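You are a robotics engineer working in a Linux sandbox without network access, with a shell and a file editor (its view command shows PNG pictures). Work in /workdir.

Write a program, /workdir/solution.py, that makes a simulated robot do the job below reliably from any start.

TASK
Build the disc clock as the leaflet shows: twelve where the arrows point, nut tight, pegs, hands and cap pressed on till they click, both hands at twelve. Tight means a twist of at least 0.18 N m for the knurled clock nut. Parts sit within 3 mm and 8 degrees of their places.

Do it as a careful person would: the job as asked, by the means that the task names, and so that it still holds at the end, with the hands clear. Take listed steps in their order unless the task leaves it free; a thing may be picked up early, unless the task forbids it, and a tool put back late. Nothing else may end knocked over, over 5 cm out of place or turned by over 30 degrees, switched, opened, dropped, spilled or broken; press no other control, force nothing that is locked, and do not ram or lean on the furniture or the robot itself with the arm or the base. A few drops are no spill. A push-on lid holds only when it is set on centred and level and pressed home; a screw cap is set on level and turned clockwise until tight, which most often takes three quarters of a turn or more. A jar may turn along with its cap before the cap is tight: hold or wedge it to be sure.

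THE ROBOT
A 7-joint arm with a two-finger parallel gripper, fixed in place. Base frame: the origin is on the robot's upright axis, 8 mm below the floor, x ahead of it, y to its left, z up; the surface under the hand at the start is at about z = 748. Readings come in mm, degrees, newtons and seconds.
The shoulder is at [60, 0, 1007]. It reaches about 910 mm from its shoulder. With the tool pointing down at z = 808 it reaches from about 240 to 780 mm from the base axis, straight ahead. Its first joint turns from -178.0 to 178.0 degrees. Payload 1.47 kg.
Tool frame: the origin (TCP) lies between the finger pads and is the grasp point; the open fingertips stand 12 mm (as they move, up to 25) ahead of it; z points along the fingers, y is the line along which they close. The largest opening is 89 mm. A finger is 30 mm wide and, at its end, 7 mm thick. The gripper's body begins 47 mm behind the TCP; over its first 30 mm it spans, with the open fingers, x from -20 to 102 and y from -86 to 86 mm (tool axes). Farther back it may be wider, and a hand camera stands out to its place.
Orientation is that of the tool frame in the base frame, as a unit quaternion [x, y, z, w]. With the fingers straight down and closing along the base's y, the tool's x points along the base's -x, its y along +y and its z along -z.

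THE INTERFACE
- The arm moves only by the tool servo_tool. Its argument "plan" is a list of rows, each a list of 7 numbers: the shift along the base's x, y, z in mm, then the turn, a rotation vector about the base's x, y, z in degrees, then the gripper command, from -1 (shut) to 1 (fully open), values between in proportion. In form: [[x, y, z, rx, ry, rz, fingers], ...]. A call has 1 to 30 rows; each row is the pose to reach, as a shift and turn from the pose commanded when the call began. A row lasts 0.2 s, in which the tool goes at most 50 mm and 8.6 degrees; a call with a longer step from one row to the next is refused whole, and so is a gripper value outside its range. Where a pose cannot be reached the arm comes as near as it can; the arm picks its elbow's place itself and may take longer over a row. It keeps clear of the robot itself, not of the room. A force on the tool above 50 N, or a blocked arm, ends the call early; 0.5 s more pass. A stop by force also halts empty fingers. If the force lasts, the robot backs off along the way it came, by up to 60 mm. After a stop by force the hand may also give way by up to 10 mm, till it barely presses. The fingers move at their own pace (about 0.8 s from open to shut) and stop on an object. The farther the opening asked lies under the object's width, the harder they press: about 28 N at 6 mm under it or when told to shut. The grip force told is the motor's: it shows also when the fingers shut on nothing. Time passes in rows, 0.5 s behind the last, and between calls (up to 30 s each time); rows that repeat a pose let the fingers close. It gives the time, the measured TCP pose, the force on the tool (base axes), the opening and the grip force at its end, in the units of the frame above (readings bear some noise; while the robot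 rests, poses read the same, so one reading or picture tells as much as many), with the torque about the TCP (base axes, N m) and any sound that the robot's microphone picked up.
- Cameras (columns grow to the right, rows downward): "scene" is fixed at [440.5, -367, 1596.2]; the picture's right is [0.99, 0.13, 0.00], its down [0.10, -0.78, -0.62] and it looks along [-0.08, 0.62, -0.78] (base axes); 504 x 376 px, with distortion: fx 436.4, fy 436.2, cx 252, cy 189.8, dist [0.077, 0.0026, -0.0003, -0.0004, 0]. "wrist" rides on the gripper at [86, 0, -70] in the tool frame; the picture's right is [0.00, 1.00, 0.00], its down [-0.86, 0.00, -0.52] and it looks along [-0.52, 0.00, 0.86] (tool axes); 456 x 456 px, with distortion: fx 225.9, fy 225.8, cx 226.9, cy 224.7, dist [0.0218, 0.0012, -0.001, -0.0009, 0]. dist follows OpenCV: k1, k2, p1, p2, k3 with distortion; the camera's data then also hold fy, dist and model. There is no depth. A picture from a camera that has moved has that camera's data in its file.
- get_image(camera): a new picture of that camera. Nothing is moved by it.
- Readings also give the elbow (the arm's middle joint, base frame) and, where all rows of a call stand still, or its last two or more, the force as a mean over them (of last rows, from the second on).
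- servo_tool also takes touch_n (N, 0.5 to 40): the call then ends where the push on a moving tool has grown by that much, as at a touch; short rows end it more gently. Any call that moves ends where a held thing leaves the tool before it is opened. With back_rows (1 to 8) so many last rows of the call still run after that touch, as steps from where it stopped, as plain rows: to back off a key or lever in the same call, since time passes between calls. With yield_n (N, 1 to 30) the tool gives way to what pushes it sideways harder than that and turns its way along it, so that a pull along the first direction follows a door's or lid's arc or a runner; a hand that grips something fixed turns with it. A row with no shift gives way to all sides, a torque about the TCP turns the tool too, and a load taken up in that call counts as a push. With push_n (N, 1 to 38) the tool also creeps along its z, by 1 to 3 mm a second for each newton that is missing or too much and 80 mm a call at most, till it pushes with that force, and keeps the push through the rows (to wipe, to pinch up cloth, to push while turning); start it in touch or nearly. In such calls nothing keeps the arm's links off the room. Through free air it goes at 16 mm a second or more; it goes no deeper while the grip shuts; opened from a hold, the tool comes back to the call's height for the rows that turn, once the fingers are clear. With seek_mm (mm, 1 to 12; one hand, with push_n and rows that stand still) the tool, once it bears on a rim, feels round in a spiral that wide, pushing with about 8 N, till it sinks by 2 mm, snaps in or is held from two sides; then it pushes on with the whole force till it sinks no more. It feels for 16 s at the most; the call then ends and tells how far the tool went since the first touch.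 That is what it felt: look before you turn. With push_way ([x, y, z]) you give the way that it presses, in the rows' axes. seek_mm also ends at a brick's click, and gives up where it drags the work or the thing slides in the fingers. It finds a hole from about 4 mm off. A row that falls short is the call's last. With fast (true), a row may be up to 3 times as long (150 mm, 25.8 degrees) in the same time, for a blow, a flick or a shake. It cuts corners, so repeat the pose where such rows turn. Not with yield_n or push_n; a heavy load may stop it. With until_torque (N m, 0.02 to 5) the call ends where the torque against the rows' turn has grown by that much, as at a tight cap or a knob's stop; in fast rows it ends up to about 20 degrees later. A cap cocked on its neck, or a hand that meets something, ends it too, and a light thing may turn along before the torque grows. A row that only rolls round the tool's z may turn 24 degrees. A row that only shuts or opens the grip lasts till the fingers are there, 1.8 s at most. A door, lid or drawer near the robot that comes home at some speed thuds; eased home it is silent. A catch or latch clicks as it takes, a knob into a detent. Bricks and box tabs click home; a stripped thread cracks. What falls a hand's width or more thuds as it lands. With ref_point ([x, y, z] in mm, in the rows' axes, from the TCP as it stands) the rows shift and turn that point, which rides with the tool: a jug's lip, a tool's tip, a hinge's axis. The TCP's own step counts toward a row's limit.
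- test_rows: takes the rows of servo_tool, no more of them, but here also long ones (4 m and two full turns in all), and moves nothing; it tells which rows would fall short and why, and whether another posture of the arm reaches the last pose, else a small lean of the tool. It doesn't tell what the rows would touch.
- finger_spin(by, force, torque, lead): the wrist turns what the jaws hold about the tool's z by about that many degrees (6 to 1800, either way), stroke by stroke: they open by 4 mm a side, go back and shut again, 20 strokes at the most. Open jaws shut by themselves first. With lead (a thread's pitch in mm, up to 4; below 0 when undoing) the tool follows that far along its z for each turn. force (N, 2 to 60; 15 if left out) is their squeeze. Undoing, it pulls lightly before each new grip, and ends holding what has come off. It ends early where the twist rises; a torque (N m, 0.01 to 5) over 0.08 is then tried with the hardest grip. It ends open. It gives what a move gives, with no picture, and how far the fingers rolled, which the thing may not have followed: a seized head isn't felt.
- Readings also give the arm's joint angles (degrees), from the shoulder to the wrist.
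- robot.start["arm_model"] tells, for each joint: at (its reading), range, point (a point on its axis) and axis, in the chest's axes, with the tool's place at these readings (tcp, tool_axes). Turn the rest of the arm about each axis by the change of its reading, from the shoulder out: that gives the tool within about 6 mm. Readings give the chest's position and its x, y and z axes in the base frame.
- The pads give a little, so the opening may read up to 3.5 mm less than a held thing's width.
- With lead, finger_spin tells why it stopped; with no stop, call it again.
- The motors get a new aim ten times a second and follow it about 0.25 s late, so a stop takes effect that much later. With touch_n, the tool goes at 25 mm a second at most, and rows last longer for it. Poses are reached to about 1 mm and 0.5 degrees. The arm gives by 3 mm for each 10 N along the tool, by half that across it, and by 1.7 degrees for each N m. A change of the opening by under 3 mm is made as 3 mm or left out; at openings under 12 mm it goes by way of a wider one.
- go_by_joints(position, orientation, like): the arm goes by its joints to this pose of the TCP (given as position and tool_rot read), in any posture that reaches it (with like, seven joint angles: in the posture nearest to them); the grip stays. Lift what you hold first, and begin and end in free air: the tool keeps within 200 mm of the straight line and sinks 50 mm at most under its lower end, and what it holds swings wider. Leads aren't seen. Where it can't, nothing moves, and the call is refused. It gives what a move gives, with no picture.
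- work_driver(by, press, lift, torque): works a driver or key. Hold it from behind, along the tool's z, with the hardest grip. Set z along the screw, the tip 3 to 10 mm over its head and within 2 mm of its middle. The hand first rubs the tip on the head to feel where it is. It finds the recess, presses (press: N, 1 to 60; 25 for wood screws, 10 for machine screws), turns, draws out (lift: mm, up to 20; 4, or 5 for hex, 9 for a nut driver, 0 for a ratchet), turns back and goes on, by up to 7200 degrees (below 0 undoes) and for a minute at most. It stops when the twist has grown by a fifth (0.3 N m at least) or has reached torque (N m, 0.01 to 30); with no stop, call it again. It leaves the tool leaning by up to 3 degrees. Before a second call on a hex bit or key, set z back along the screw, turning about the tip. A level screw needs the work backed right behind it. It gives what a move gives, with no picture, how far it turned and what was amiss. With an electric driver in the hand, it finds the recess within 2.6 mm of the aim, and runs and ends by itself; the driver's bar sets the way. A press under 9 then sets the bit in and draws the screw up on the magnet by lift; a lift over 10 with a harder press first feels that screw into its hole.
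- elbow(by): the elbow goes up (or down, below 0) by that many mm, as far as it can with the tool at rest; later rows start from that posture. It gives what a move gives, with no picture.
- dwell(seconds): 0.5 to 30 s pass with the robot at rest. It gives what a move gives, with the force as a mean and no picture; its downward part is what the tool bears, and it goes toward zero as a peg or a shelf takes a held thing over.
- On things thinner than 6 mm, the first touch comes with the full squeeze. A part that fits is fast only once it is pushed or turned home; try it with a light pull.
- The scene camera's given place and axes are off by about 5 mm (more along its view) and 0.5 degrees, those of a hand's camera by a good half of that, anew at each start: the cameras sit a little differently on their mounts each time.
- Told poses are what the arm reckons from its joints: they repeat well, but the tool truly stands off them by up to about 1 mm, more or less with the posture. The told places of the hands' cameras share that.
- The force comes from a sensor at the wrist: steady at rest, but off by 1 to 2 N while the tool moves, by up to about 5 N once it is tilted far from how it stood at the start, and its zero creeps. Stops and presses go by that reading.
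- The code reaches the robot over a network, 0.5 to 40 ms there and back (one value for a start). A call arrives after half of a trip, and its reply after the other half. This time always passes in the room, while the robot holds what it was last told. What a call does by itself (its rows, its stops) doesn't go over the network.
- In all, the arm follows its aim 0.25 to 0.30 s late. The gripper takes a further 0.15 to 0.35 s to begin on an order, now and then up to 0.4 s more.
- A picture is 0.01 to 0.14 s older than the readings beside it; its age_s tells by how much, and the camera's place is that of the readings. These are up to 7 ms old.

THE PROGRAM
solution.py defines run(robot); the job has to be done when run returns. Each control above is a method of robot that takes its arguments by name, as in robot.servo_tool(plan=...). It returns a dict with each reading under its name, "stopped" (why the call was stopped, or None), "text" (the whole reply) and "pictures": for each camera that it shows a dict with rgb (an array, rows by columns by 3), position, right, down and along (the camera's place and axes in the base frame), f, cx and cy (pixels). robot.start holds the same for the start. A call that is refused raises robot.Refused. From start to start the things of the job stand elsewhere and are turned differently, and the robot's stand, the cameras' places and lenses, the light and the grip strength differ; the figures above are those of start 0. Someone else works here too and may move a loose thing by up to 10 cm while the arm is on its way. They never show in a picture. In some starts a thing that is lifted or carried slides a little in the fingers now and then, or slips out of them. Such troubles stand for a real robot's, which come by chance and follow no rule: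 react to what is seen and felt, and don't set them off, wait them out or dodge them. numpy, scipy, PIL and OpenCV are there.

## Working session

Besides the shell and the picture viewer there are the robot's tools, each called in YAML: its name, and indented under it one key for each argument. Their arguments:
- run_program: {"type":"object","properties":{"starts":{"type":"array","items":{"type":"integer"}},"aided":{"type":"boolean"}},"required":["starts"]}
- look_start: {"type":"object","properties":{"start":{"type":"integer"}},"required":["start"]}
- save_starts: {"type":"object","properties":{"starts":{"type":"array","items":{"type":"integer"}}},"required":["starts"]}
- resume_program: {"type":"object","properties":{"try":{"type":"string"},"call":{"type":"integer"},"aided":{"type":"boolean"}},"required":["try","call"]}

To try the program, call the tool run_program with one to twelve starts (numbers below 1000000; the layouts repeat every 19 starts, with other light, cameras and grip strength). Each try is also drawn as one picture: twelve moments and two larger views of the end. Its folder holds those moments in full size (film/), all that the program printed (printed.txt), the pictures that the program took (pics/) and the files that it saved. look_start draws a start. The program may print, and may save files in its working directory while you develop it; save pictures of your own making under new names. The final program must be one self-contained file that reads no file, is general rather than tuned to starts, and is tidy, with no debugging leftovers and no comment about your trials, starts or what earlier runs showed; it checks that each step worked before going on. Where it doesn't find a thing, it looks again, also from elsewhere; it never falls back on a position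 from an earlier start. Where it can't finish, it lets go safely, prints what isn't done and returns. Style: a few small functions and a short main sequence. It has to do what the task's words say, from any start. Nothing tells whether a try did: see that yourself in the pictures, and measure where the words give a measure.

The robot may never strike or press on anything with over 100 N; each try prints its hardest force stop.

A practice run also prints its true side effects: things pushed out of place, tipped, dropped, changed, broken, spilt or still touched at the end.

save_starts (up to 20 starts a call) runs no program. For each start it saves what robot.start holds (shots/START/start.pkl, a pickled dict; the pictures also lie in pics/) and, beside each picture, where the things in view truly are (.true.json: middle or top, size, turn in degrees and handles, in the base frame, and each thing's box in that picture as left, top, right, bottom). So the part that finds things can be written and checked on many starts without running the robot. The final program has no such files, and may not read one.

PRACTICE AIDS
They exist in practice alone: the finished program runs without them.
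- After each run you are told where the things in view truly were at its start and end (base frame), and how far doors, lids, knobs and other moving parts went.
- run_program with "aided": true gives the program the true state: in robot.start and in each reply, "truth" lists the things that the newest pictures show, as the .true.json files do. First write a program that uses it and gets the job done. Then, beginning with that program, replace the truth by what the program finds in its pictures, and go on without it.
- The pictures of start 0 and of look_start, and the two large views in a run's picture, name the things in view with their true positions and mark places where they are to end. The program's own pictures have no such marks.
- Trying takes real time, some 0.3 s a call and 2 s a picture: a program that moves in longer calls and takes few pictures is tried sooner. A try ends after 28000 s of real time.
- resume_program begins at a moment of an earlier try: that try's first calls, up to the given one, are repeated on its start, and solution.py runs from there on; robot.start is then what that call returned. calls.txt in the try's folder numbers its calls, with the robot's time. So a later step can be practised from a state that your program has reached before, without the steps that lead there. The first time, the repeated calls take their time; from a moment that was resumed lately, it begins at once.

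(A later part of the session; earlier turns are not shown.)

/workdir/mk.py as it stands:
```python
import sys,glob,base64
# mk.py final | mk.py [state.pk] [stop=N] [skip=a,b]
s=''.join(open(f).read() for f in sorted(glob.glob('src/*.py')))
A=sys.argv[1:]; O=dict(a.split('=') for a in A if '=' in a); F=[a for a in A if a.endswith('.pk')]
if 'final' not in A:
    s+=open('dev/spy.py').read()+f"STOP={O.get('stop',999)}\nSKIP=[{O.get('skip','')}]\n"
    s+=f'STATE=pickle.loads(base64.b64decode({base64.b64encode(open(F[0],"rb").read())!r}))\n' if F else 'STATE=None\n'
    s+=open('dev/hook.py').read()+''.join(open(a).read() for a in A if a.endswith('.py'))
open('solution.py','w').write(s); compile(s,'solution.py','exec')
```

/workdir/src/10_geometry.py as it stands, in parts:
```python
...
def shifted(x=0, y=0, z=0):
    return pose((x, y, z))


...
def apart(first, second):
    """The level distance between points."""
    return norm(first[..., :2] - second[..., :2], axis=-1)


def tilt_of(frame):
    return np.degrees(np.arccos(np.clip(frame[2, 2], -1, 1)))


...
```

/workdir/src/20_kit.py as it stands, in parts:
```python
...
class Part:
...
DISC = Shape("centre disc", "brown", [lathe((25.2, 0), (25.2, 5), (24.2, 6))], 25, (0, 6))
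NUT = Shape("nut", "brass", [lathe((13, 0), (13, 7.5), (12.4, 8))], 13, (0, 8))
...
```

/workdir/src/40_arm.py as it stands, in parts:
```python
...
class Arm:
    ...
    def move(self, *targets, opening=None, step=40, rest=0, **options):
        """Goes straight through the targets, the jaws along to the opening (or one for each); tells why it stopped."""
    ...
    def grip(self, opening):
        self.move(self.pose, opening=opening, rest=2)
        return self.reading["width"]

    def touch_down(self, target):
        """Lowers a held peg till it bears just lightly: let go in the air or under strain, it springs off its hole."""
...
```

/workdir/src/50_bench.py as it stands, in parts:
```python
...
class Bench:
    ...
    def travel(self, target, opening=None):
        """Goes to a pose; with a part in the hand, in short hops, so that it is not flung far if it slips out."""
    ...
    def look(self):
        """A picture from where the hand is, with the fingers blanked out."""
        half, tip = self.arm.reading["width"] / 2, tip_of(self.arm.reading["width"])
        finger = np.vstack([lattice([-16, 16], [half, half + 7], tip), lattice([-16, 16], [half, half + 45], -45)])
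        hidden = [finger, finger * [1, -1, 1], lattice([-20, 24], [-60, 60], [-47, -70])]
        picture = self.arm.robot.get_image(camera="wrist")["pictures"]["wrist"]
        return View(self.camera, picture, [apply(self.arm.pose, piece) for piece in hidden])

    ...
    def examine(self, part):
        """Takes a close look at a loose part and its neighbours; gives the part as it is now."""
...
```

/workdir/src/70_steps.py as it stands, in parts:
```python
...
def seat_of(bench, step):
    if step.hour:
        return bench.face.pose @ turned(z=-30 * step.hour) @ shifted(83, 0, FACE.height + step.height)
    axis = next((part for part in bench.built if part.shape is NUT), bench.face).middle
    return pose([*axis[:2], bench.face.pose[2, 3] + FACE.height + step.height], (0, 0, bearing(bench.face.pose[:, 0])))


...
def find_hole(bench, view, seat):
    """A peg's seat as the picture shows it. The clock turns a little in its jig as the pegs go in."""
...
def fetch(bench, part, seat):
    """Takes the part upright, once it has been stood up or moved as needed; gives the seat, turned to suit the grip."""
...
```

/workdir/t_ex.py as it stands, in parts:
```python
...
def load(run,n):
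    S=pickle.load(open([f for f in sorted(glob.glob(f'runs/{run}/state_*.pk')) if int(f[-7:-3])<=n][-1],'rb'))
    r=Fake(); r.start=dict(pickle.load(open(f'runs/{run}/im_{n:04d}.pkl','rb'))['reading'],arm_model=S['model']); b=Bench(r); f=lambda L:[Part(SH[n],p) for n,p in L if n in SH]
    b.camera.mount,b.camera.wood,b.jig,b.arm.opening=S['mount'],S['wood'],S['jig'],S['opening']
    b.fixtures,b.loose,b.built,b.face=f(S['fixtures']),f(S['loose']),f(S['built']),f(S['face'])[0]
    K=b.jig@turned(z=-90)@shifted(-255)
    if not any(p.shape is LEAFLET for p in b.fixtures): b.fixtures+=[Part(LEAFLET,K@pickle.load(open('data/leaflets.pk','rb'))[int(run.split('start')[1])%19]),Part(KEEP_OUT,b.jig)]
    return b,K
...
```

```bash
cd /workdir && cat dev/pop.py; cat t_rel.py; ls runs | tr '\n' ' ' | cut -c1-2500 | tail -c 1500
```

```text
# release experiment
RNG=np.random.default_rng(); T1=time.time()
def peg_at(p):
    T=[t for t in R.truth if 'peg' in t['name']]; return min(T,key=lambda t:norm(t['centre']-p))
def mount(b,attempt,step):
    if time.time()-T1>1800: return
    arm=b.arm; seat=seat_of(b,step)
    P=[p for p in b.loose if p.shape is step.shape and tilt_of(p.pose)<5]
    if not P: b.built.append(Part(step.shape,shifted(z=-30)@seat)); b.loose=b.loose[:17-len(b.built)] if 0 else b.loose; return
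    part=b.examine(min(P,key=lambda p:apart(p.middle,seat[:3,3]))); seat=fetch(b,part,seat); held=b.held
    b.travel(shifted(z=28)@seat@inv(held.pose)); seat=find_hole(b,b.look(),seat); aim=seat@inv(held.pose)
    for k in range(14):
        mode=RNG.choice(['hard','air'],p=[.7,.3]); var=RNG.choice(['A','B','C']); w=arm.reading['width']
        arm.move(shifted(z=11)@aim,step=6,rest=3); idle=np.array(arm.reading['wrist_force'])
        arm.move(shifted(z=1)@aim,step=.5,rest=1,touch_n=2)
        for j in range(3):
            load=arm.reading['wrist_force'][2]-idle[2]
            if mode=='hard' and load<1.6: arm.move(shifted(z=-1)@arm.pose,rest=2)
            if mode=='air' and load>.3: arm.move(shifted(z=1)@arm.pose,rest=2)
        F=arm.reading['wrist_force']-idle; t0=peg_at(seat[:3,3]); ws=[w]
        if var=='B': ws.append(arm.grip(w+.4))
        if var=='C': arm.grip(w-3); arm.move(arm.pose,opening=w+1,rest=2); ws.append(arm.reading['width'])
        arm.grip(w+8); t1=peg_at(seat[:3,3]); d=np.array(t1['centre'])-t0['centre']; ok=norm(d[:2])<2.5 and t1['tilt']<12
        log('REL',mode,var,'ok' if ok else 'POP',step.shape.name[:3],F,ws,t0['centre'][2]-seat[2,3],t0['tilt'],d,t1['tilt'])
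        if not ok or t1['tilt']>4 or arm.clicked: break
        arm.move(placed(aim,np.array(t1['centre'])-9*UP+(aim-seat)[:3,3])*[[1,1,1,0],[1,1,1,0],[1,1,1,1],[1,1,1,1]]+aim*[[0,0,0,1],[0,0,0,1],[0]*4,[0]*4],rest=2)
        if arm.grip(0)<10: break
    else: arm.touch_down(shifted(z=1)@aim); arm.grip(w+8)
    b.held=None; arm.clicked=False; b.built.append(Part(step.shape,shifted(z=8)@seat))
def check_clock(b): pass
# releases over holes in all runs: residual force, tilt, height before and after
import re,glob,sys
import numpy as np
pat=re.compile(r'^#(\d+) (\w+) +(\{.*?\})? ?t\d+ \[(.*?)\] F \[(.*?)\] w ([\d.]+) q .*?<(.{5}) \[(.*?)\] in\[(.*?)\] tilt (\d+)/')
v=lambda s:np.array(s.split(),float)
for f in sorted(sum((glob.glob(f'runs/{r}*/log.txt') for r in sys.argv[1:]),[])):
    L=[m.groups() for m in map(pat.match,open(f)) if m]
    for a,b in zip(L,L[1:]):
        c=v(a[7]); 
        if 12<float(a[5])<21 and float(b[5])>float(a[5])+.5 and a[6] in('brown','red p') and abs(np.hypot(c[0]-255,c[1])-83)<4 and c[2]<62 and float(a[5])<(15 if a[6]=='brown' else 20.5) and v(a[8])[2]<28:
            d=v(b[7])-c; ok=np.linalg.norm(d[:2])<2.5 and int(b[9])<12 and b[6]==a[6]
            print(f[5:8],f[14:16],a[0],a[6][:3],'dF',(v(a[4])-v(b[4])).round(1),'z',c[2],'t',a[9],'->',*((f'{v(b[7])[2]} t{b[9]}',) if ok else ('POP',)))
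 007_start11 007_start12 007_start13 007_start14 007_start15 007_start16 007_start17 007_start18 007_start19 008_start1 009_start1 009_start3 010_start3 011_start3 012_start3 013_start3 014_start3 015_start3 016_start3 017_start3 018_start3 019_start3 020_start3 021_start3 022_start1 022_start5 023_start1 024_start1 025_start21 025_start22 025_start24 025_start25 025_start26 025_start27 025_start29 025_start30 025_start32 025_start33 025_start35 025_start37 026_start25 027_start33 028_start33 029_start38 029_start40 029_start41 029_start42 029_start44 029_start45 029_start46 029_start48 029_start49 029_start52 029_start54 029_start56 030_start38 030_start40 030_start44 030_start48 031_start48 032_start48 033_start48 034_start38 034_start40 034_start41 034_start44 035_start38 036_start10 036_start11 036_start13 036_start14 036_start16 036_start18 036_start3 036_start7 037_start38 038_start11 038_start14 038_start15 038_start18 039_start57 039_start63 039_start64 039_start65 039_start67 039_start71 039_start72 039_start74 040_start82 040_start84 040_start90 040_start91 041_start100 041_start101 041_start102 041_start103 041_start104 041_start105 041_start106 041_start107 042_start100 042_start102 042_start106 042_start107 043_start63 044_start101 044_start105 045_start101 045_start105 046_start108 046_start109 046_start110 046_start111 046_start112 046_start113 046_start114 046_start115 046_start116 046_start117 046_start118 047_start114 048_start114 049_start114 050_start114 
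```

```bash
cd /workdir
cat > dev/pop2.py <<'EOF'
# release experiment
RNG=np.random.default_rng(); _mount=mount; REC=[]; T1=[0]
def peg_at(p):
    T=[t for t in R.truth if 'peg' in t['name']]; return min(T,key=lambda t:norm(t['centre']-p))
def st(arm): return [*arm.reading['position'],*arm.reading.get('mean force',arm.reading['wrist_force'])]
def mount(b,attempt,step):
    if not step.hour: return _mount(b,attempt,step) if step.shape in (DISC,NUT) else None
    T1[0]=T1[0] or time.time()
    if time.time()-T1[0]>2000: return
    arm=b.arm; seat=seat_of(b,step)
    P=[p for p in b.loose if p.shape is step.shape and tilt_of(p.pose)<5]
    if not P or attempt>1: b.built.append(Part(step.shape,shifted(z=-30)@seat)); return
    part=b.examine(min(P,key=lambda p:apart(p.middle,seat[:3,3]))); seat=fetch(b,part,seat); held=b.held
    b.travel(shifted(z=28)@seat@inv(held.pose)); seat=find_hole(b,b.look(),seat); aim=seat@inv(held.pose)
    for k in range(14):
        want=RNG.choice([.8,1.5,2.3,3.5]); off=RNG.uniform(-.8,.8,2)*(RNG.random()<.5); w=arm.reading['width']
        arm.move(shifted(*off,9)@aim,step=6,rest=4); tr=[st(arm)]
        while len(tr)<8 and tr[-1][5]-tr[0][5]<want:
            arm.move(shifted(z=-2 if len(tr)==1 else -1)@arm.pose,rest=3); tr.append(st(arm))
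        t0=peg_at(seat[:3,3]); arm.grip(round(w)+8); tr.append(st(arm)); t1=peg_at(seat[:3,3]); d=np.array(t1['centre'])-t0['centre']
        REC.append(dict(kind=step.shape.name,hour=step.hour,k=k,want=want,tr=np.array(tr),aim=aim,seat=seat,t0=t0,t1=t1,n=R.n,text=arm.reading['text'])); pickle.dump(REC,open('rec.pk','wb'))
        if norm(d[:2])>2.5 or t1['tilt']>3 or arm.clicked: break
        arm.move(shifted(z=np.clip(t1['centre'][2]-9-seat[2,3],5,7.3))@aim,rest=2)
        if arm.grip(0)<10: break
    else: arm.touch_down(shifted(z=1)@aim); arm.grip(w+8)
    b.held=None; arm.clicked=False; b.built.append(Part(step.shape,shifted(z=8)@seat))
def check_clock(b): pass
EOF
python mk.py dev/pop2.py; python - <<'EOF'
import pickle
r=pickle.load(open('/workdir/runs/046_start114/im_0211.pkl','rb')); print(r['reading'].keys())
r=pickle.load(open('/workdir/runs/046_start109/im_0384.pkl','rb')); print(r['reading'].keys(), r['reading']['text'])
EOF
nproc; df -h /workdir | tail -1
```

```text
dict_keys(['stopped', 'text', 'time', 'position', 'tool_rot', 'wrist_force', 'wrist_torque', 'width', 'gripper_force', 'joint angles', 'elbow', 'chest position', 'chest axes'])
dict_keys(['stopped', 'text', 'time', 'position', 'tool_rot', 'wrist_force', 'mean force', 'wrist_torque', 'width', 'gripper_force', 'joint angles', 'elbow', "joints allow a turn about the tool's z of", 'chest position', 'chest axes']) time: 756.6
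position: [355.6, 316.3, 849.0]
tool_rot: [0.913, 0.407, 0.001, 0.0]
wrist_force: [-0.1, 0.5, 0.3]
mean force: [-0.13, 0.68, 0.2]
wrist_torque: [-0.09, 0.0, 0.01]
width: 19.9
gripper_force: 28.0
joint angles: [36.4, 3.2, 10.6, 134.5, -0.8, 42.3, -0.5]
elbow: [109.1, 48.1, 1296.9]
joints allow a turn about the tool's z of: [170.0, -170.0]
chest position: [-0.0, 0.1, 1007.1]
chest axes: [[1.0, 0.0, 0.0], [0.0, 1.0, 0.0], [0.0, 0.0, 1.0]]
2
/dev/vda        252G   18G   64G  22% /
```

```bash
cd /workdir && sed -i "s/def st(arm): .*/def st(arm): return [*arm.reading['position'],*arm.reading['wrist_force'],*arm.reading.get('mean force',[np.nan]*3),*arm.reading['wrist_torque']]/" dev/pop2.py && python mk.py dev/pop2.py
```

```text
(no output)
```

run_program:
  starts: [100,101,104,106,108,109,110,115]
  aided: true

```text
start 100: the program ran to its end; ended at 1082 s after 650 calls; force stops 0; side effects: none; picture: runs/051_start100/film.png
truly, at the start (base frame, mm): clock face middle [239.0, 538.0, 773.0], turned -40.0 degrees; brown centre disc middle [649.0, 349.0, 758.0], turned -38.0 degrees; small brown peg middle [307.0, 260.0, 748.0], turned -168.0 degrees; small brown peg middle [525.0, 139.0, 756.0], turned -40.0 degrees; small brown peg middle [531.0, 87.0, 748.0], turned 160.0 degrees; small brown peg middle [602.0, 75.0, 756.0], turned -40.0 degrees; small brown peg middle [386.0, 245.0, 748.0], turned 37.0 degrees; small brown peg middle [556.0, 177.0, 756.0], turned -40.0 degrees; small brown peg middle [595.0, 145.0, 756.0], turned -40.0 degrees; small brown peg middle [633.0, 113.0, 756.0], turned -40.0 degrees; large red peg middle [576.0, 270.0, 750.0], turned 161.0 degrees; large red peg middle [588.0, 216.0, 756.0], turned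 -40.0 degrees; large red peg middle [627.0, 184.0, 756.0], turned -40.0 degrees; large red peg middle [665.0, 152.0, 756.0], turned -40.0 degrees; knurled clock nut middle [609.0, 303.0, 759.0], turned -43.0 degrees; short blue hour hand middle [697.0, 264.0, 758.0], turned -43.0 degrees
truly, at the end (base frame, mm): clock face middle [434.0, 376.0, 779.0], turned -41.0 degrees; brown centre disc middle [435.0, 376.0, 789.0], turned -5.0 degrees; small brown peg middle [307.0, 260.0, 748.0], turned -168.0 degrees; small brown peg middle [516.0, 360.0, 795.0], turned -16.0 degrees; small brown peg middle [531.0, 87.0, 748.0], turned 160.0 degrees; small brown peg middle [407.0, 455.0, 797.0], turned 1.0 degrees; small brown peg middle [386.0, 245.0, 748.0], turned 37.0 degrees; small brown peg middle [523.0, 397.0, 794.0], turned 64.0 degrees; small brown peg middle [454.0, 468.0, 793.0], turned -36.0 degrees; small brown peg middle [462.0, 298.0, 794.0], turned -19.0 degrees; large red peg middle [524.0, 509.0, 751.0], turned 139.0 degrees; large red peg middle [497.0, 321.0, 791.0], turned -23.0 degrees; large red peg middle [383.0, 313.0, 793.0], turned 5.0 degrees; large red peg middle [297.0, 494.0, 750.0], turned -46.0 degrees; knurled clock nut middle [435.0, 376.0, 796.0], turned -35.0 degrees; short blue hour hand middle [697.0, 264.0, 758.0], turned -43.0 degrees

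start 101: the program crashed; ended at 481 s after 228 calls; force stops 0; side effects: none; picture: runs/051_start101/film.png
truly, at the start (base frame, mm): clock face middle [121.0, 515.0, 777.0], turned -39.0 degrees; brown centre disc middle [533.0, 334.0, 762.0], turned -39.0 degrees; small brown peg middle [327.0, 183.0, 752.0], turned -85.0 degrees; small brown peg middle [393.0, 88.0, 752.0], turned -94.0 degrees; small brown peg middle [430.0, 56.0, 752.0], turned -159.0 degrees; small brown peg middle [506.0, 26.0, 752.0], turned -42.0 degrees; small brown peg middle [251.0, 232.0, 752.0], turned 101.0 degrees; small brown peg middle [444.0, 159.0, 760.0], turned -39.0 degrees; small brown peg middle [483.0, 128.0, 760.0], turned -39.0 degrees; small brown peg middle [573.0, 96.0, 752.0], turned -173.0 degrees; large red peg middle [422.0, 294.0, 754.0], turned 110.0 degrees; large red peg middle [475.0, 198.0, 760.0], turned -39.0 degrees; large red peg middle [528.0, 209.0, 754.0], turned -32.0 degrees; large red peg middle [633.0, 120.0, 754.0], turned -3.0 degrees; knurled clock nut middle [494.0, 285.0, 763.0], turned -39.0 degrees; short blue hour hand middle [587.0, 238.0, 757.0], turned -42.0 degrees
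truly, at the end (base frame, mm): 
Traceback (most recent call last):
  File "solution.py", line 1496, in run
    try: _run(R)
         ~~~~^^^
  File "solution.py", line 1402, in run
    build(bench)
    ~~~~~^^^^^^^
  File "solution.py", line 1385, in build
    persist(mount, bench, step)
    ~~~~~~~^^^^^^^^^^^^^^^^^^^^
  File "solution.py", line 1465, in persist
    _save(action,b,*a); return _persist(action,b,*a,**k)
                               ~~~~~~~~^^^^^^^^^^^^^^^^^
  File "solution.py", line 1367, in persist
    return action(bench, attempt, *arguments)
  File "solution.py", line 1520, in mount
    t0=peg_at(seat[:3,3]); arm.grip(round(w)+8); tr.append(st(arm)); t1=peg_at(seat[:3,3]); d=np.array(t1['centre'])-t0['centre']
                                                                        ~~~~~~^^^^^^^^^^^^
  File "solution.py", line 1504, in peg_at
    T=[t for t in R.truth if 'peg' in t['name']]; return min(T,key=lambda t:norm(t['centre']-p))
                                                         ~~~^^^^^^^^^^^^^^^^^^^^^^^^^^^^^^^^^^^^
ValueError: min() iterable argument is empty

start 104: the program ran to its end; ended at 1062 s after 627 calls; force stops 0; side effects: none; picture: runs/051_start104/film.png
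truly, at the start (base frame, mm): clock face middle [248.0, 496.0, 774.0], turned -46.0 degrees; brown centre disc middle [632.0, 261.0, 759.0], turned -46.0 degrees; small brown peg middle [342.0, 216.0, 749.0], turned -140.0 degrees; small brown peg middle [421.0, 34.0, 749.0], turned -89.0 degrees; small brown peg middle [519.0, 29.0, 757.0], turned -46.0 degrees; small brown peg middle [514.0, -26.0, 749.0], turned -178.0 degrees; small brown peg middle [482.0, 206.0, 749.0], turned 13.0 degrees; small brown peg middle [521.0, 100.0, 757.0], turned -46.0 degrees; small brown peg middle [555.0, 64.0, 757.0], turned -46.0 degrees; small brown peg middle [692.0, 66.0, 749.0], turned 87.0 degrees; large red peg middle [553.0, 294.0, 751.0], turned -123.0 degrees; large red peg middle [557.0, 135.0, 757.0], turned -46.0 degrees; large red peg middle [592.0, 98.0, 757.0], turned -46.0 degrees; large red peg middle [626.0, 62.0, 757.0], turned -46.0 degrees; knurled clock nut middle [592.0, 215.0, 760.0], turned -17.0 degrees; short blue hour hand middle [668.0, 169.0, 759.0], turned -46.0 degrees
truly, at the end (base frame, mm): clock face middle [423.0, 312.0, 780.0], turned -47.0 degrees; brown centre disc middle [423.0, 312.0, 790.0], turned -46.0 degrees; small brown peg middle [424.0, 480.0, 749.0], turned 142.0 degrees; small brown peg middle [421.0, 34.0, 749.0], turned -89.0 degrees; small brown peg middle [448.0, 392.0, 796.0], turned 0.0 degrees; small brown peg middle [514.0, -26.0, 749.0], turned -178.0 degrees; small brown peg middle [654.0, -42.0, 749.0], turned 64.0 degrees; small brown peg middle [507.0, 327.0, 799.0], turned -158.0 degrees; small brown peg middle [502.0, 287.0, 793.0], turned 15.0 degrees; small brown peg middle [692.0, 66.0, 749.0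], turned 87.0 degrees; large red peg middle [485.0, 367.0, 795.0], turned -93.0 degrees; large red peg middle [470.0, 249.0, 796.0], turned -103.0 degrees; large red peg middle [364.0, 256.0, 795.0], turned -17.0 degrees; short blue hour hand middle [668.0, 169.0, 759.0], turned -46.0 degrees; long green minute hand middle [706.0, 145.0, 759.0], turned -46.0 degrees; brass spindle cap middle [640.0, 188.0, 753.0], turned -46.0 degrees

start 106: the program ran to its end; ended at 1048 s after 607 calls; force stops 0; side effects: none; picture: runs/051_start106/film.png
truly, at the start (base frame, mm): clock face middle [422.0, 160.0, 766.0], turned -88.0 degrees; brown centre disc middle [559.0, -274.0, 750.0], turned -85.0 degrees; small brown peg middle [279.0, -276.0, 740.0], turned 178.0 degrees; small brown peg middle [281.0, -329.0, 740.0], turned -139.0 degrees; small brown peg middle [281.0, -377.0, 740.0], turned 174.0 degrees; small brown peg middle [317.0, -419.0, 748.0], turned -88.0 degrees; small brown peg middle [456.0, -206.0, 740.0], turned 47.0 degrees; small brown peg middle [363.0, -317.0, 748.0], turned -88.0 degrees; small brown peg middle [365.0, -367.0, 748.0], turned -88.0 degrees; small brown peg middle [367.0, -417.0, 748.0], turned -88.0 degrees; large red peg middle [314.0, -125.0, 743.0], turned -34.0 degrees; large red peg middle [328.0, -217.0, 743.0], turned 71.0 degrees; large red peg middle [415.0, -366.0, 748.0], turned -88.0 degrees; large red peg middle [417.0, -416.0, 748.0], turned -88.0 degrees; knurled clock nut middle [495.0, -283.0, 750.0], turned -89.0 degrees; short blue hour hand middle [543.0, -375.0, 743.0], turned -85.0 degrees
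truly, at the end (base frame, mm): clock face middle [431.0, -95.0, 771.0], turned -88.0 degrees; brown centre disc middle [431.0, -95.0, 782.0], turned -68.0 degrees; small brown peg middle [279.0, -276.0, 740.0], turned 178.0 degrees; small brown peg middle [281.0, -329.0, 740.0], turned -139.0 degrees; small brown peg middle [281.0, -377.0, 740.0], turned 174.0 degrees; small brown peg middle [392.0, -169.0, 787.0], turned -54.0 degrees; small brown peg middle [369.0, -496.0, 741.0], turned 28.0 degrees; small brown peg middle [513.0, -142.0, 786.0], turned -130.0 degrees; small brown peg middle [474.0, -164.0, 785.0], turned 45.0 degrees; large red peg middle [487.0, -96.0, 789.0], turned 25.0 degrees; large red peg middle [433.0, -178.0, 783.0], turned 125.0 degrees; large red peg middle [389.0, -102.0, 788.0], turned -157.0 degrees; large red peg middle [428.0, -12.0, 789.0], turned -41.0 degrees; knurled clock nut middle [431.0, -95.0, 789.0], turned -44.0 degrees; short blue hour hand middle [543.0, -375.0, 743.0], turned -85.0 degrees; long green minute hand middle [532.0, -409.0, 751.0], turned -88.0 degrees

start 108: the program ran to its end; ended at 845 s after 474 calls; force stops 0; side effects: none; picture: runs/051_start108/film.png
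truly, at the start (base frame, mm): clock face middle [342.0, 505.0, 778.0], turned -52.0 degrees; brown centre disc middle [704.0, 237.0, 762.0], turned -52.0 degrees; small brown peg middle [481.0, 75.0, 752.0], turned 105.0 degrees; small brown peg middle [529.0, 6.0, 752.0], turned -165.0 degrees; small brown peg middle [570.0, 16.0, 760.0], turned -52.0 degrees; small brown peg middle [661.0, -130.0, 752.0], turned 174.0 degrees; small brown peg middle [547.0, 126.0, 760.0], turned -52.0 degrees; small brown peg middle [578.0, 86.0, 760.0], turned -52.0 degrees; small brown peg middle [610.0, 47.0, 760.0], turned -52.0 degrees; small brown peg middle [741.0, 17.0, 752.0], turned -149.0 degrees; large red peg middle [491.0, 166.0, 754.0], turned 122.0 degrees; large red peg middle [618.0, 118.0, 760.0], turned -52.0 degrees; large red peg middle [649.0, 78.0, 760.0], turned -52.0 degrees; large red peg middle [702.0, 81.0, 754.0], turned 142.0 degrees; knurled clock nut middle [655.0, 198.0, 763.0], turned -52.0 degrees; short blue hour hand middle [755.0, 145.0, 755.0], turned -49.0 degrees
truly, at the end (base frame, mm): clock face middle [501.0, 305.0, 783.0], turned -52.0 degrees; brown centre disc middle [501.0, 305.0, 794.0], turned -32.0 degrees; small brown peg middle [481.0, 75.0, 752.0], turned 105.0 degrees; small brown peg middle [529.0, 6.0, 752.0], turned -165.0 degrees; small brown peg middle [528.0, 231.0, 798.0], turned -125.0 degrees; small brown peg middle [661.0, -130.0, 752.0], turned 174.0 degrees; small brown peg middle [572.0, 309.0, 798.0], turned -54.0 degrees; small brown peg middle [571.0, 286.0, 798.0], turned 0.0 degrees; small brown peg middle [515.0, 381.0, 798.0], turned -96.0 degrees; small brown peg middle [741.0, 17.0, 752.0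], turned -149.0 degrees; large red peg middle [647.0, 538.0, 755.0], turned -91.0 degrees; large red peg middle [540.0, 251.0, 801.0], turned 62.0 degrees; large red peg middle [446.0, 234.0, 801.0], turned 71.0 degrees; knurled clock nut middle [501.0, 306.0, 801.0], turned -32.0 degrees; short blue hour hand middle [755.0, 145.0, 755.0], turned -49.0 degrees; long green minute hand middle [768.0, 113.0, 763.0], turned -52.0 degrees

start 109: the program ran to its end; ended at 666 s after 347 calls; force stops 0; side effects: clock peg8 on the floor; picture: runs/051_start109/film.png
truly, at the start (base frame, mm): clock face middle [244.0, 445.0, 782.0], turned -50.0 degrees; brown centre disc middle [610.0, 187.0, 767.0], turned -44.0 degrees; small brown peg middle [389.0, 114.0, 757.0], turned 120.0 degrees; small brown peg middle [439.0, -47.0, 757.0], turned -175.0 degrees; small brown peg middle [484.0, -38.0, 765.0], turned -50.0 degrees; small brown peg middle [659.0, -115.0, 757.0], turned -114.0 degrees; small brown peg middle [455.0, 110.0, 759.0], turned 63.0 degrees; small brown peg middle [490.0, 32.0, 765.0], turned -50.0 degrees; small brown peg middle [522.0, -6.0, 765.0], turned -50.0 degrees; small brown peg middle [556.0, -90.0, 757.0], turned 102.0 degrees; large red peg middle [551.0, 240.0, 759.0], turned 127.0 degrees; large red peg middle [528.0, 64.0, 765.0], turned -50.0 degrees; large red peg middle [560.0, 26.0, 765.0], turned -50.0 degrees; large red peg middle [660.0, -30.0, 759.0], turned 32.0 degrees; knurled clock nut middle [564.0, 145.0, 768.0], turned -50.0 degrees; short blue hour hand middle [648.0, 82.0, 762.0], turned -56.0 degrees
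truly, at the end (base frame, mm): clock face middle [407.0, 249.0, 788.0], turned -50.0 degrees; brown centre disc middle [407.0, 249.0, 798.0], turned -17.0 degrees; small brown peg middle [389.0, 114.0, 757.0], turned 120.0 degrees; small brown peg middle [439.0, -47.0, 757.0], turned -175.0 degrees; small brown peg middle [436.0, 328.0, 803.0], turned -16.0 degrees; small brown peg middle [659.0, -115.0, 757.0], turned -114.0 degrees; small brown peg middle [455.0, 110.0, 759.0], turned 63.0 degrees; small brown peg middle [485.0, 222.0, 800.0], turned -12.0 degrees; small brown peg middle [556.0, -90.0, 757.0], turned 102.0 degrees; large red peg middle [471.0, 302.0, 801.0], turned 142.0 degrees; large red peg middle [461.0, 186.0, 803.0], turned -35.0 degrees; large red peg middle [245.0, 361.0, 760.0], turned -89.0 degrees; large red peg middle [660.0, -30.0, 759.0], turned 32.0 degrees; knurled clock nut middle [407.0, 250.0, 805.0], turned -36.0 degrees; short blue hour hand middle [648.0, 82.0, 762.0], turned -56.0 degrees; long green minute hand middle [679.0, 63.0, 767.0], turned -50.0 degrees

start 110: the program ran to its end; ended at 841 s after 468 calls; force stops 0; side effects: none; picture: runs/051_start110/film.png
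truly, at the start (base frame, mm): clock face middle [456.0, 174.0, 780.0], turned -87.0 degrees; brown centre disc middle [585.0, -259.0, 764.0], turned -90.0 degrees; small brown peg middle [331.0, -226.0, 754.0], turned 91.0 degrees; small brown peg middle [354.0, -306.0, 762.0], turned -87.0 degrees; small brown peg middle [319.0, -388.0, 754.0], turned 132.0 degrees; small brown peg middle [519.0, -460.0, 754.0], turned 27.0 degrees; small brown peg middle [401.0, -254.0, 762.0], turned -87.0 degrees; small brown peg middle [403.0, -304.0, 762.0], turned -87.0 degrees; small brown peg middle [406.0, -354.0, 762.0], turned -87.0 degrees; small brown peg middle [408.0, -404.0, 762.0], turned -87.0 degrees; large red peg middle [451.0, -252.0, 762.0], turned -87.0 degrees; large red peg middle [490.0, -280.0, 757.0], turned 158.0 degrees; large red peg middle [456.0, -352.0, 762.0], turned -87.0 degrees; large red peg middle [343.0, -491.0, 757.0], turned -77.0 degrees; knurled clock nut middle [530.0, -258.0, 765.0], turned -87.0 degrees; short blue hour hand middle [578.0, -356.0, 760.0], turned -96.0 degrees
truly, at the end (base frame, mm): clock face middle [468.0, -82.0, 785.0], turned -89.0 degrees; brown centre disc middle [467.0, -82.0, 796.0], turned -73.0 degrees; small brown peg middle [331.0, -226.0, 754.0], turned 91.0 degrees; small brown peg middle [614.0, 29.0, 754.0], turned -62.0 degrees; small brown peg middle [319.0, -388.0, 754.0], turned 132.0 degrees; small brown peg middle [519.0, -460.0, 754.0], turned 27.0 degrees; small brown peg middle [551.0, -115.0, 800.0], turned 171.0 degrees; small brown peg middle [520.0, -154.0, 800.0], turned -109.0 degrees; small brown peg middle [416.0, -155.0, 800.0], turned -117.0 degrees; small brown peg middle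 [508.0, -9.0, 803.0], turned -38.0 degrees; large red peg middle [548.0, -80.0, 801.0], turned -71.0 degrees; large red peg middle [466.0, 1.0, 798.0], turned -9.0 degrees; knurled clock nut middle [468.0, -81.0, 803.0], turned -99.0 degrees; short blue hour hand middle [578.0, -356.0, 760.0], turned -96.0 degrees; long green minute hand middle [573.0, -393.0, 765.0], turned -87.0 degrees; brass spindle cap middle [543.0, -314.0, 758.0], turned -91.0 degrees

start 115: the program ran to its end; ended at 1116 s after 659 calls; force stops 0; side effects: clock peg4 on the floor; clock peg3 is still touched; picture: runs/051_start115/film.png
truly, at the start (base frame, mm): clock face middle [439.0, 311.0, 780.0], turned -83.0 degrees; brown centre disc middle [606.0, -108.0, 764.0], turned -91.0 degrees; small brown peg middle [328.0, -135.0, 754.0], turned -142.0 degrees; small brown peg middle [309.0, -191.0, 754.0], turned -82.0 degrees; small brown peg middle [375.0, -225.0, 762.0], turned -83.0 degrees; small brown peg middle [371.0, -378.0, 754.0], turned -21.0 degrees; small brown peg middle [413.0, -120.0, 762.0], turned -83.0 degrees; small brown peg middle [419.0, -170.0, 762.0], turned -83.0 degrees; small brown peg middle [425.0, -219.0, 762.0], turned -83.0 degrees; small brown peg middle [424.0, -345.0, 754.0], turned 20.0 degrees; large red peg middle [463.0, -114.0, 762.0], turned -83.0 degrees; large red peg middle [469.0, -164.0, 762.0], turned -83.0 degrees; large red peg middle [475.0, -214.0, 762.0], turned -83.0 degrees; large red peg middle [516.0, -349.0, 756.0], turned -115.0 degrees; knurled clock nut middle [545.0, -129.0, 763.0], turned -85.0 degrees; short blue hour hand middle [578.0, -203.0, 765.0], turned -83.0 degrees
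truly, at the end (base frame, mm): clock face middle [468.0, 57.0, 785.0], turned -84.0 degrees; brown centre disc middle [469.0, 57.0, 796.0], turned -67.0 degrees; small brown peg middle [328.0, -135.0, 754.0], turned -142.0 degrees; small brown peg middle [309.0, -191.0, 754.0], turned -82.0 degrees; small brown peg middle [371.0, -378.0, 754.0], turned -21.0 degrees; small brown peg middle [544.0, 24.0, 800.0], turned -47.0 degrees; small brown peg middle [517.0, -10.0, 801.0], turned -53.0 degrees; small brown peg middle [536.0, 102.0, 800.0], turned 34.0 degrees; small brown peg middle [424.0, -345.0, 754.0], turned 20.0 degrees; large red peg middle [568.0, 147.0, 757.0], turned -16.0 degrees; large red peg middle [452.0, -31.0, 802.0], turned -41.0 degrees; large red peg middle [418.0, 121.0, 803.0], turned -110.0 degrees; large red peg middle [497.0, 107.0, 803.0], turned -134.0 degrees; knurled clock nut middle [469.0, 57.0, 803.0], turned 36.0 degrees; short blue hour hand middle [578.0, -203.0, 765.0], turned -83.0 degrees; long green minute hand middle [594.0, -247.0, 765.0], turned -83.0 degrees
```

```bash
cd /workdir && cat > t_pop.py <<'EOF'
import pickle,glob,sys,numpy as np
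np.set_printoptions(suppress=True,precision=1,linewidth=200)
A=[]
for f in sorted(sum((glob.glob(f'runs/{r}*/rec.pk') for r in sys.argv[1:] if r.isdigit()),[])):
    for r in pickle.load(open(f,'rb')):
        tr=r['tr']; F=tr[-2,3:6]-(tr[0,3:6]+tr[-1,3:6])/2; d=np.array(r['t1']['centre'])-r['t0']['centre']
        r.update(run=f[14:17],load=F[2],lat=np.hypot(*F[:2]),h=tr[-2,2]-r['aim'][2,3],off=np.hypot(*(tr[-2,:2]-r['aim'][:2,3])),pop=np.hypot(*d[:2])>2.5 or r['t1']['tilt']>20,tilt=r['t1']['tilt'],dz=d[2],shift=np.hypot(*(tr[-1,:2]-tr[-2,:2])),z1=r['t1']['centre'][2]-9-r['seat'][2,3])
        A.append(r)
if __name__=='__main__':
    print(len(A),sum(r['pop'] for r in A))
    for r in sorted(A,key=lambda r:r['load']):
        if r['pop'] or r['tilt']>3: print('POP ' if r['pop'] else 'tilt',r['run'],r['kind'][:3],r['hour'],r['k'],*[f"{k} {r[k]:.1f}" for k in ('load','lat','h','off','shift')],'t0',r['t0']['tilt'],'t1',r['tilt'])
    L=[0,1,1.4,1.8,2.3,3,4,9]; T=[0,.4,.8,1.3,2,9]
    for a,b in zip(L,L[1:]): print(a,b,[f"{sum(r['pop'] for r in S)}/{len(S)}" for c,e in zip(T,T[1:]) for S in [[r for r in A if a<=r['load']<b and c<=r['lat']<e]]])
EOF
python t_pop.py 051
```

```text
184 23
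tilt 104 bro 2 7 load 0.9 lat 1.5 h 6.4 off 0.4 shift 0.1 t0 3 t1 5
tilt 108 bro 1 2 load 0.9 lat 0.8 h 7.6 off 0.4 shift 0.2 t0 3 t1 4
tilt 104 bro 11 7 load 1.1 lat 0.2 h 3.8 off 0.4 shift 0.3 t0 4 t1 4
tilt 106 red 9 10 load 1.3 lat 0.2 h 6.8 off 0.9 shift 0.1 t0 4 t1 4
tilt 108 red 6 2 load 1.5 lat 1.9 h 6.0 off 0.8 shift 0.1 t0 2 t1 5
tilt 100 red 12 2 load 1.8 lat 0.3 h 6.5 off 0.7 shift 0.2 t0 5 t1 6
tilt 115 red 9 3 load 1.8 lat 0.3 h 3.6 off 1.1 shift 0.1 t0 4 t1 17
POP  110 red 12 0 load 1.8 lat 0.1 h 7.2 off 2.1 shift 0.1 t0 1 t1 18
POP  100 red 3 6 load 1.8 lat 0.4 h 6.4 off 1.5 shift 0.4 t0 2 t1 27
tilt 109 bro 2 0 load 1.8 lat 0.2 h 6.7 off 0.9 shift 0.0 t0 4 t1 5
POP  104 red 6 2 load 1.9 lat 0.4 h 6.5 off 0.9 shift 0.3 t0 4 t1 11
tilt 108 red 9 1 load 1.9 lat 0.3 h 5.1 off 0.5 shift 0.2 t0 3 t1 4
POP  115 bro 11 2 load 2.0 lat 0.2 h 1.8 off 0.9 shift 0.5 t0 3 t1 98
POP  106 red 12 0 load 2.1 lat 0.3 h 5.8 off 0.5 shift 0.2 t0 0 t1 90
tilt 106 bro 11 4 load 2.1 lat 0.2 h 4.6 off 0.1 shift 0.0 t0 4 t1 4
POP  110 bro 4 0 load 2.2 lat 0.1 h 5.6 off 1.3 shift 0.0 t0 0 t1 90
POP  100 bro 11 0 load 2.2 lat 0.3 h 6.0 off 1.8 shift 0.2 t0 4 t1 90
tilt 106 bro 4 0 load 2.2 lat 0.3 h 5.7 off 1.5 shift 0.1 t0 4 t1 4
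tilt 100 red 9 0 load 2.3 lat 0.5 h 5.5 off 0.7 shift 0.2 t0 0 t1 5
POP  106 red 3 2 load 2.3 lat 0.5 h 4.9 off 0.4 shift 0.3 t0 3 t1 27
tilt 100 bro 10 2 load 2.4 lat 1.1 h 4.9 off 0.5 shift 0.1 t0 3 t1 5
POP  106 red 6 0 load 2.4 lat 0.5 h 5.8 off 1.4 shift 0.3 t0 0 t1 180
POP  104 red 9 1 load 2.5 lat 0.7 h 4.8 off 0.4 shift 0.7 t0 4 t1 162
tilt 104 red 3 1 load 2.6 lat 2.5 h 6.2 off 0.7 shift 0.9 t0 5 t1 7
POP  108 red 12 3 load 2.6 lat 1.4 h 5.3 off 0.4 shift 0.7 t0 2 t1 90
tilt 108 red 3 1 load 2.6 lat 0.6 h 4.7 off 0.3 shift 0.9 t0 2 t1 6
tilt 104 red 12 1 load 2.8 lat 0.4 h 3.8 off 0.2 shift 0.1 t0 3 t1 5
tilt 108 bro 11 0 load 2.8 lat 0.2 h 5.5 off 1.3 shift 0.3 t0 0 t1 4
POP  104 bro 1 3 load 2.9 lat 0.4 h 5.4 off 0.8 shift 0.4 t0 6 t1 118
POP  100 bro 1 0 load 2.9 lat 0.8 h 6.3 off 2.9 shift 0.2 t0 0 t1 15
tilt 100 red 6 1 load 3.2 lat 0.9 h 6.0 off 0.6 shift 0.4 t0 0 t1 5
tilt 110 red 6 0 load 3.2 lat 1.0 h 4.6 off 0.0 shift 0.3 t0 3 t1 4
POP  115 red 12 2 load 3.2 lat 0.3 h 5.3 off 0.3 shift 0.4 t0 1 t1 90
tilt 109 red 3 1 load 3.2 lat 0.5 h 5.1 off 0.2 shift 0.2 t0 4 t1 5
tilt 110 bro 1 4 load 3.2 lat 0.1 h 4.7 off 0.3 shift 0.1 t0 3 t1 4
tilt 100 bro 4 7 load 3.4 lat 0.7 h 4.0 off 0.8 shift 1.2 t0 4 t1 4
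POP  110 red 9 0 load 3.4 lat 0.4 h 5.3 off 0.2 shift 0.1 t0 1 t1 32
tilt 110 bro 2 2 load 3.4 lat 1.1 h 3.5 off 0.8 shift 0.4 t0 2 t1 5
tilt 106 bro 1 1 load 3.6 lat 0.6 h 5.1 off 0.8 shift 0.3 t0 1 t1 4
POP  106 bro 2 3 load 3.6 lat 1.0 h 4.4 off 0.5 shift 0.3 t0 5 t1 90
tilt 115 red 6 0 load 3.7 lat 0.8 h 6.2 off 0.4 shift 0.2 t0 1 t1 7
POP  109 red 12 1 load 3.7 lat 1.2 h 5.1 off 0.1 shift 0.1 t0 3 t1 28
POP  108 bro 4 3 load 3.8 lat 1.2 h 3.7 off 0.9 shift 0.3 t0 6 t1 90
POP  115 red 3 0 load 3.8 lat 0.9 h 5.8 off 0.5 shift 0.6 t0 0 t1 33
POP  110 red 3 0 load 3.8 lat 0.8 h 5.3 off 1.2 shift 0.6 t0 0 t1 90
tilt 108 bro 2 0 load 4.0 lat 0.5 h 5.3 off 0.5 shift 0.3 t0 0 t1 4
tilt 110 bro 10 0 load 4.0 lat 1.1 h 5.2 off 1.2 shift 0.1 t0 3 t1 4
tilt 109 bro 11 0 load 4.2 lat 1.2 h 4.5 off 0.8 shift 0.1 t0 7 t1 7
tilt 110 bro 11 2 load 4.5 lat 1.6 h 5.1 off 0.6 shift 0.1 t0 2 t1 4
POP  109 red 6 1 load 4.7 lat 1.3 h 5.6 off 0.3 shift 0.0 t0 1 t1 90
POP  109 bro 1 0 load 6.2 lat 2.0 h 5.6 off 1.2 shift 0.2 t0 0 t1 4
POP  115 bro 4 0 load 10.6 lat 3.6 h 16.3 off 2.1 shift 1.2 t0 179 t1 180
0 1 ['0/3', '0/4', '0/2', '0/2', '0/0']
1 1.4 ['0/14', '0/5', '0/2', '0/0', '0/0']
1.4 1.8 ['1/11', '0/4', '0/1', '0/1', '0/2']
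1.8 2.3 ['4/24', '2/10', '0/0', '0/1', '0/1']
2.3 3 ['1/20', '3/15', '1/2', '1/3', '0/2']
3 4 ['2/8', '0/11', '5/15', '0/2', '0/1']
4 9 ['0/0', '0/1', '0/8', '2/5', '0/3']
```

```bash
cd /workdir && cat > /tmp/a.py <<'EOF'
import sys; sys.argv=['','051']
from t_pop import *
for r in A:
    if r['want']>3 or r['k']==0 and r['want']>2:
        tr=r['tr']; print(r['run'],r['kind'][:3],r['hour'],r['k'],'|',' '.join(f"{p[2]-r['aim'][2,3]:.1f}:{p[5]-tr[0,5]:.1f}/{np.hypot(*(p-tr[0])[3:5]):.1f}" for p in tr[1:-1]),'| off0 %.1f'%np.hypot(*(tr[0,:2]-r['aim'][:2,3])),'POP' if r['pop'] else 'z%.1f'%r['z1'],r['t0']['tilt'])
P=np.array([r['tr'][0,:3] for r in A]); 
for i in range(3): print(np.histogram(P[:,i]%1,np.arange(-.05,1,.1))[0])
print(np.std([r['tr'][0,3:6]-r['tr'][0,6:9] for r in A],0),np.std([r['tr'][0,3:6]-r['tr'][-1,3:6] for r in A],0))
EOF
PYTHONPATH=. python /tmp/a.py
```

```text
100 red 12 0 | 7.9:0.0/0.5 7.6:1.2/2.5 7.3:1.8/3.0 6.9:2.8/3.1 5.8:3.1/3.2 5.3:3.6/3.5 | off0 0.6 z7.8 0
100 red 6 0 | 7.1:0.5/0.8 6.5:1.6/0.3 5.9:2.5/0.3 | off0 0.4 z7.4 0
100 red 9 0 | 7.3:0.3/0.3 6.8:1.1/0.6 5.5:2.3/0.4 | off0 0.5 z7.6 0
100 bro 2 0 | 7.2:0.6/0.6 6.8:1.2/0.2 5.8:2.1/0.4 5.4:3.2/0.8 5.4:3.8/1.0 | off0 0.3 z4.8 0
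100 bro 2 1 | 7.7:-0.1/0.1 6.7:-0.2/0.3 5.7:0.2/0.2 4.6:0.0/0.3 3.8:0.1/0.6 3.1:0.9/0.2 2.6:1.4/0.2 | off0 0.5 z5.8 1
100 bro 2 5 | 7.5:0.9/0.6 6.6:2.1/0.1 6.1:2.7/0.1 5.3:3.9/0.3 | off0 0.3 z5.8 1
100 bro 2 8 | 7.2:1.0/0.2 6.7:1.6/0.1 5.7:2.4/0.3 5.4:3.0/0.6 5.2:3.8/1.1 | off0 0.7 z4.8 1
100 bro 2 9 | 6.6:-0.1/0.0 5.7:0.0/0.1 5.0:0.8/0.4 4.5:1.3/0.2 4.1:1.8/0.2 3.0:2.5/0.2 2.7:3.8/0.6 | off0 0.9 z4.8 1
100 bro 2 11 | 6.9:0.1/0.3 6.3:0.9/0.1 5.6:1.6/0.2 4.8:2.3/0.5 4.6:3.3/1.0 4.5:3.8/1.3 | off0 0.4 z4.8 1
100 bro 11 0 | 7.6:0.5/0.1 6.4:1.6/0.4 6.0:2.3/0.5 | off0 1.6 POP 4
100 bro 4 1 | 7.3:-0.2/0.1 6.6:0.7/0.1 5.9:1.4/0.2 4.7:2.6/0.6 4.1:3.1/1.0 3.9:4.1/1.6 | off0 1.2 z4.5 0
100 bro 4 4 | 6.9:0.2/0.6 6.2:1.2/0.2 5.7:1.7/0.1 4.9:2.9/0.4 4.5:4.0/1.1 | off0 0.2 z4.5 1
100 bro 4 7 | 6.7:0.1/0.3 6.1:0.9/0.3 5.4:1.3/0.4 5.0:1.6/0.2 4.2:2.9/0.5 4.0:3.5/0.5 | off0 0.6 z4.5 4
104 bro 2 0 | 7.3:1.0/0.7 6.9:1.9/0.1 6.0:3.4/0.5 | off0 0.2 z7.4 0
104 bro 11 0 | 7.3:0.5/0.6 6.4:1.1/0.2 6.0:1.7/0.2 5.3:2.5/0.3 5.1:3.2/0.9 4.1:4.4/1.2 | off0 0.8 z4.6 1
104 bro 11 3 | 7.2:0.8/1.3 6.7:1.2/0.3 6.2:1.8/0.3 5.1:2.7/0.1 4.9:3.4/0.9 4.0:4.6/1.2 | off0 0.6 z4.6 1
104 bro 11 4 | 6.6:0.1/0.5 5.4:0.1/1.7 5.2:0.2/1.0 3.8:1.2/1.2 3.7:2.7/0.2 3.5:4.9/1.0 | off0 0.7 z4.6 0
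104 bro 11 6 | 7.6:0.5/0.7 6.7:1.0/0.2 5.8:2.4/0.4 5.8:2.4/0.4 5.3:4.2/0.8 | off0 1.0 z4.6 1
106 red 9 0 | 7.1:0.0/0.2 6.4:0.5/0.2 5.8:1.3/0.2 4.6:2.4/0.6 4.6:2.2/0.5 4.1:4.3/0.8 | off0 0.1 z5.2 0
106 red 9 2 | 7.5:0.6/0.9 6.8:1.1/0.2 6.0:2.0/0.4 4.9:3.0/0.8 4.7:4.6/2.0 | off0 0.9 z5.2 1
106 red 9 4 | 6.9:0.2/0.1 6.0:1.2/0.3 5.5:1.7/0.4 5.0:2.3/0.6 4.3:3.7/0.7 | off0 0.2 z5.2 1
106 bro 1 0 | 7.1:0.3/0.7 6.7:1.3/0.2 6.1:2.1/0.1 5.1:3.0/0.3 | off0 0.4 z7.3 0
106 bro 1 1 | 7.2:0.4/0.0 6.4:1.5/0.3 6.0:2.0/0.1 5.4:3.1/0.3 5.1:3.7/0.6 | off0 0.8 z7.3 1
106 bro 2 3 | 6.9:0.1/0.1 6.5:1.8/1.2 6.1:1.4/0.4 4.9:2.8/0.5 4.4:3.8/0.9 | off0 0.4 POP 5
106 bro 4 0 | 7.1:0.4/0.2 6.4:1.2/0.2 5.7:2.3/0.3 | off0 1.0 z5.4 4
108 red 12 0 | 7.5:0.9/1.3 7.0:1.3/0.8 6.2:2.9/0.7 6.0:3.1/1.6 5.2:4.8/1.5 | off0 0.9 z6.2 1
108 bro 1 1 | 7.1:0.2/0.3 5.9:-0.1/0.4 5.4:1.0/0.4 5.0:1.8/0.4 4.0:2.7/0.4 3.6:3.3/0.6 3.6:3.4/1.4 | off0 0.1 z3.2 2
108 bro 2 0 | 7.2:0.0/0.4 6.6:1.2/0.3 6.1:2.2/0.2 5.5:2.9/0.2 5.3:3.9/0.6 | off0 0.5 z6.1 0
108 bro 11 0 | 7.6:0.5/0.6 6.7:1.5/0.2 6.4:2.0/0.1 5.5:2.7/0.0 | off0 1.3 z6.2 0
108 bro 4 0 | 7.4:0.5/1.0 7.2:2.2/2.2 6.6:2.9/1.9 6.1:3.3/2.1 5.4:4.9/2.8 | off0 1.0 z6.2 0
108 bro 4 3 | 5.7:0.1/0.1 5.2:1.3/0.5 4.8:2.1/0.4 4.1:3.0/0.6 3.7:3.9/1.2 | off0 0.8 POP 6
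109 red 12 1 | 7.2:-0.1/0.1 6.5:1.3/0.8 6.1:1.8/0.2 5.4:2.9/0.4 5.1:3.7/1.3 | off0 0.1 POP 3
109 red 3 1 | 7.3:1.1/0.8 6.9:1.5/0.2 6.0:2.4/0.2 5.1:3.5/0.4 | off0 0.4 z5.1 4
109 red 6 1 | 7.6:1.6/0.1 7.2:2.3/0.3 6.0:3.4/1.0 5.6:4.8/1.3 | off0 0.4 POP 1
109 bro 1 0 | 7.5:0.0/0.1 6.4:0.0/0.0 6.0:1.5/0.4 5.7:3.0/1.0 5.6:6.2/2.0 | off0 1.0 POP 0
109 bro 11 0 | 7.1:0.3/0.7 6.5:1.2/0.8 6.0:2.3/0.8 4.8:3.2/0.5 4.5:4.3/1.2 | off0 0.5 z4.9 7
110 red 3 0 | 7.3:-0.2/0.4 6.3:0.1/0.5 5.7:0.8/0.8 5.3:3.6/0.7 | off0 1.1 POP 0
110 red 6 0 | 7.1:0.1/0.5 6.5:1.3/0.8 5.7:2.0/0.4 4.6:3.3/0.9 | off0 0.6 z7.0 3
110 red 9 0 | 7.1:0.1/1.4 6.7:1.0/0.9 5.9:1.8/0.9 5.3:3.1/0.6 | off0 0.3 POP 1
110 bro 2 2 | 6.9:-0.3/0.2 5.7:-0.2/0.3 5.3:1.3/1.2 4.7:1.5/0.4 4.0:2.7/0.6 3.5:3.7/1.1 | off0 0.4 z7.1 2
110 bro 11 0 | 7.4:0.2/0.4 6.9:1.3/0.7 5.8:2.8/0.5 | off0 0.7 z7.5 1
110 bro 11 2 | 7.6:1.4/1.9 7.5:1.6/2.2 6.2:1.9/0.9 5.8:3.0/1.6 5.1:4.3/1.7 | off0 1.2 z7.5 2
110 bro 4 0 | 6.9:0.3/0.3 5.9:0.2/0.6 5.6:2.5/0.2 | off0 1.0 POP 0
110 bro 10 0 | 7.0:-0.3/0.9 6.6:0.6/0.8 6.3:1.5/0.6 5.4:3.0/0.4 5.2:3.8/0.9 | off0 1.0 z7.5 3
115 red 3 0 | 7.4:0.8/0.7 7.0:1.8/0.0 6.0:2.7/0.4 5.8:3.7/0.9 | off0 0.6 POP 0
115 red 6 0 | 7.6:0.5/1.2 6.9:1.9/0.2 6.2:3.5/0.8 | off0 0.6 z7.4 1
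115 red 9 2 | 6.9:0.2/0.4 6.5:2.1/2.3 6.0:4.1/3.3 | off0 0.8 z7.7 2
115 bro 1 8 | 8.4:0.0/0.1 7.5:0.1/0.1 6.6:0.2/0.4 4.6:0.3/0.6 4.1:1.3/0.3 3.4:2.0/0.4 3.0:2.6/0.4 | off0 0.6 z5.5 2
115 bro 1 10 | 7.3:0.7/0.5 6.2:1.7/0.3 5.8:2.2/0.3 5.2:3.3/0.6 5.0:4.3/1.2 | off0 0.4 z4.5 2
115 bro 1 13 | 6.4:0.7/0.4 6.0:1.8/0.4 5.6:2.2/0.2 4.8:3.0/0.3 4.4:4.0/1.0 | off0 0.2 z4.5 1
115 bro 2 3 | 7.4:0.2/0.4 6.7:1.0/0.3 6.2:1.6/0.1 5.6:2.2/0.2 4.7:3.4/0.5 4.4:4.6/1.0 | off0 0.2 z4.4 1
115 bro 2 9 | 7.3:0.8/0.7 6.5:1.2/0.3 5.9:2.1/0.1 5.1:3.1/0.4 4.8:4.3/1.0 | off0 0.5 z4.4 2
115 bro 11 2 | 6.8:-0.3/0.1 5.6:-0.3/0.1 4.7:-0.3/0.2 3.6:0.1/0.1 2.8:-0.1/0.0 1.9:0.2/0.2 1.8:2.1/0.1 | off0 0.3 POP 3
115 bro 4 0 | 16.3:2.6/0.2 | off0 2.1 POP 179
[27 22 22 13 26 14 12 24 13 11]
[16 16 24 15 16 19 15 26 19 18]
[20 17 20 18 17 12 12 24 16 28]
[0.1 0.1 0.1] [0.6 0.3 1.3]
```

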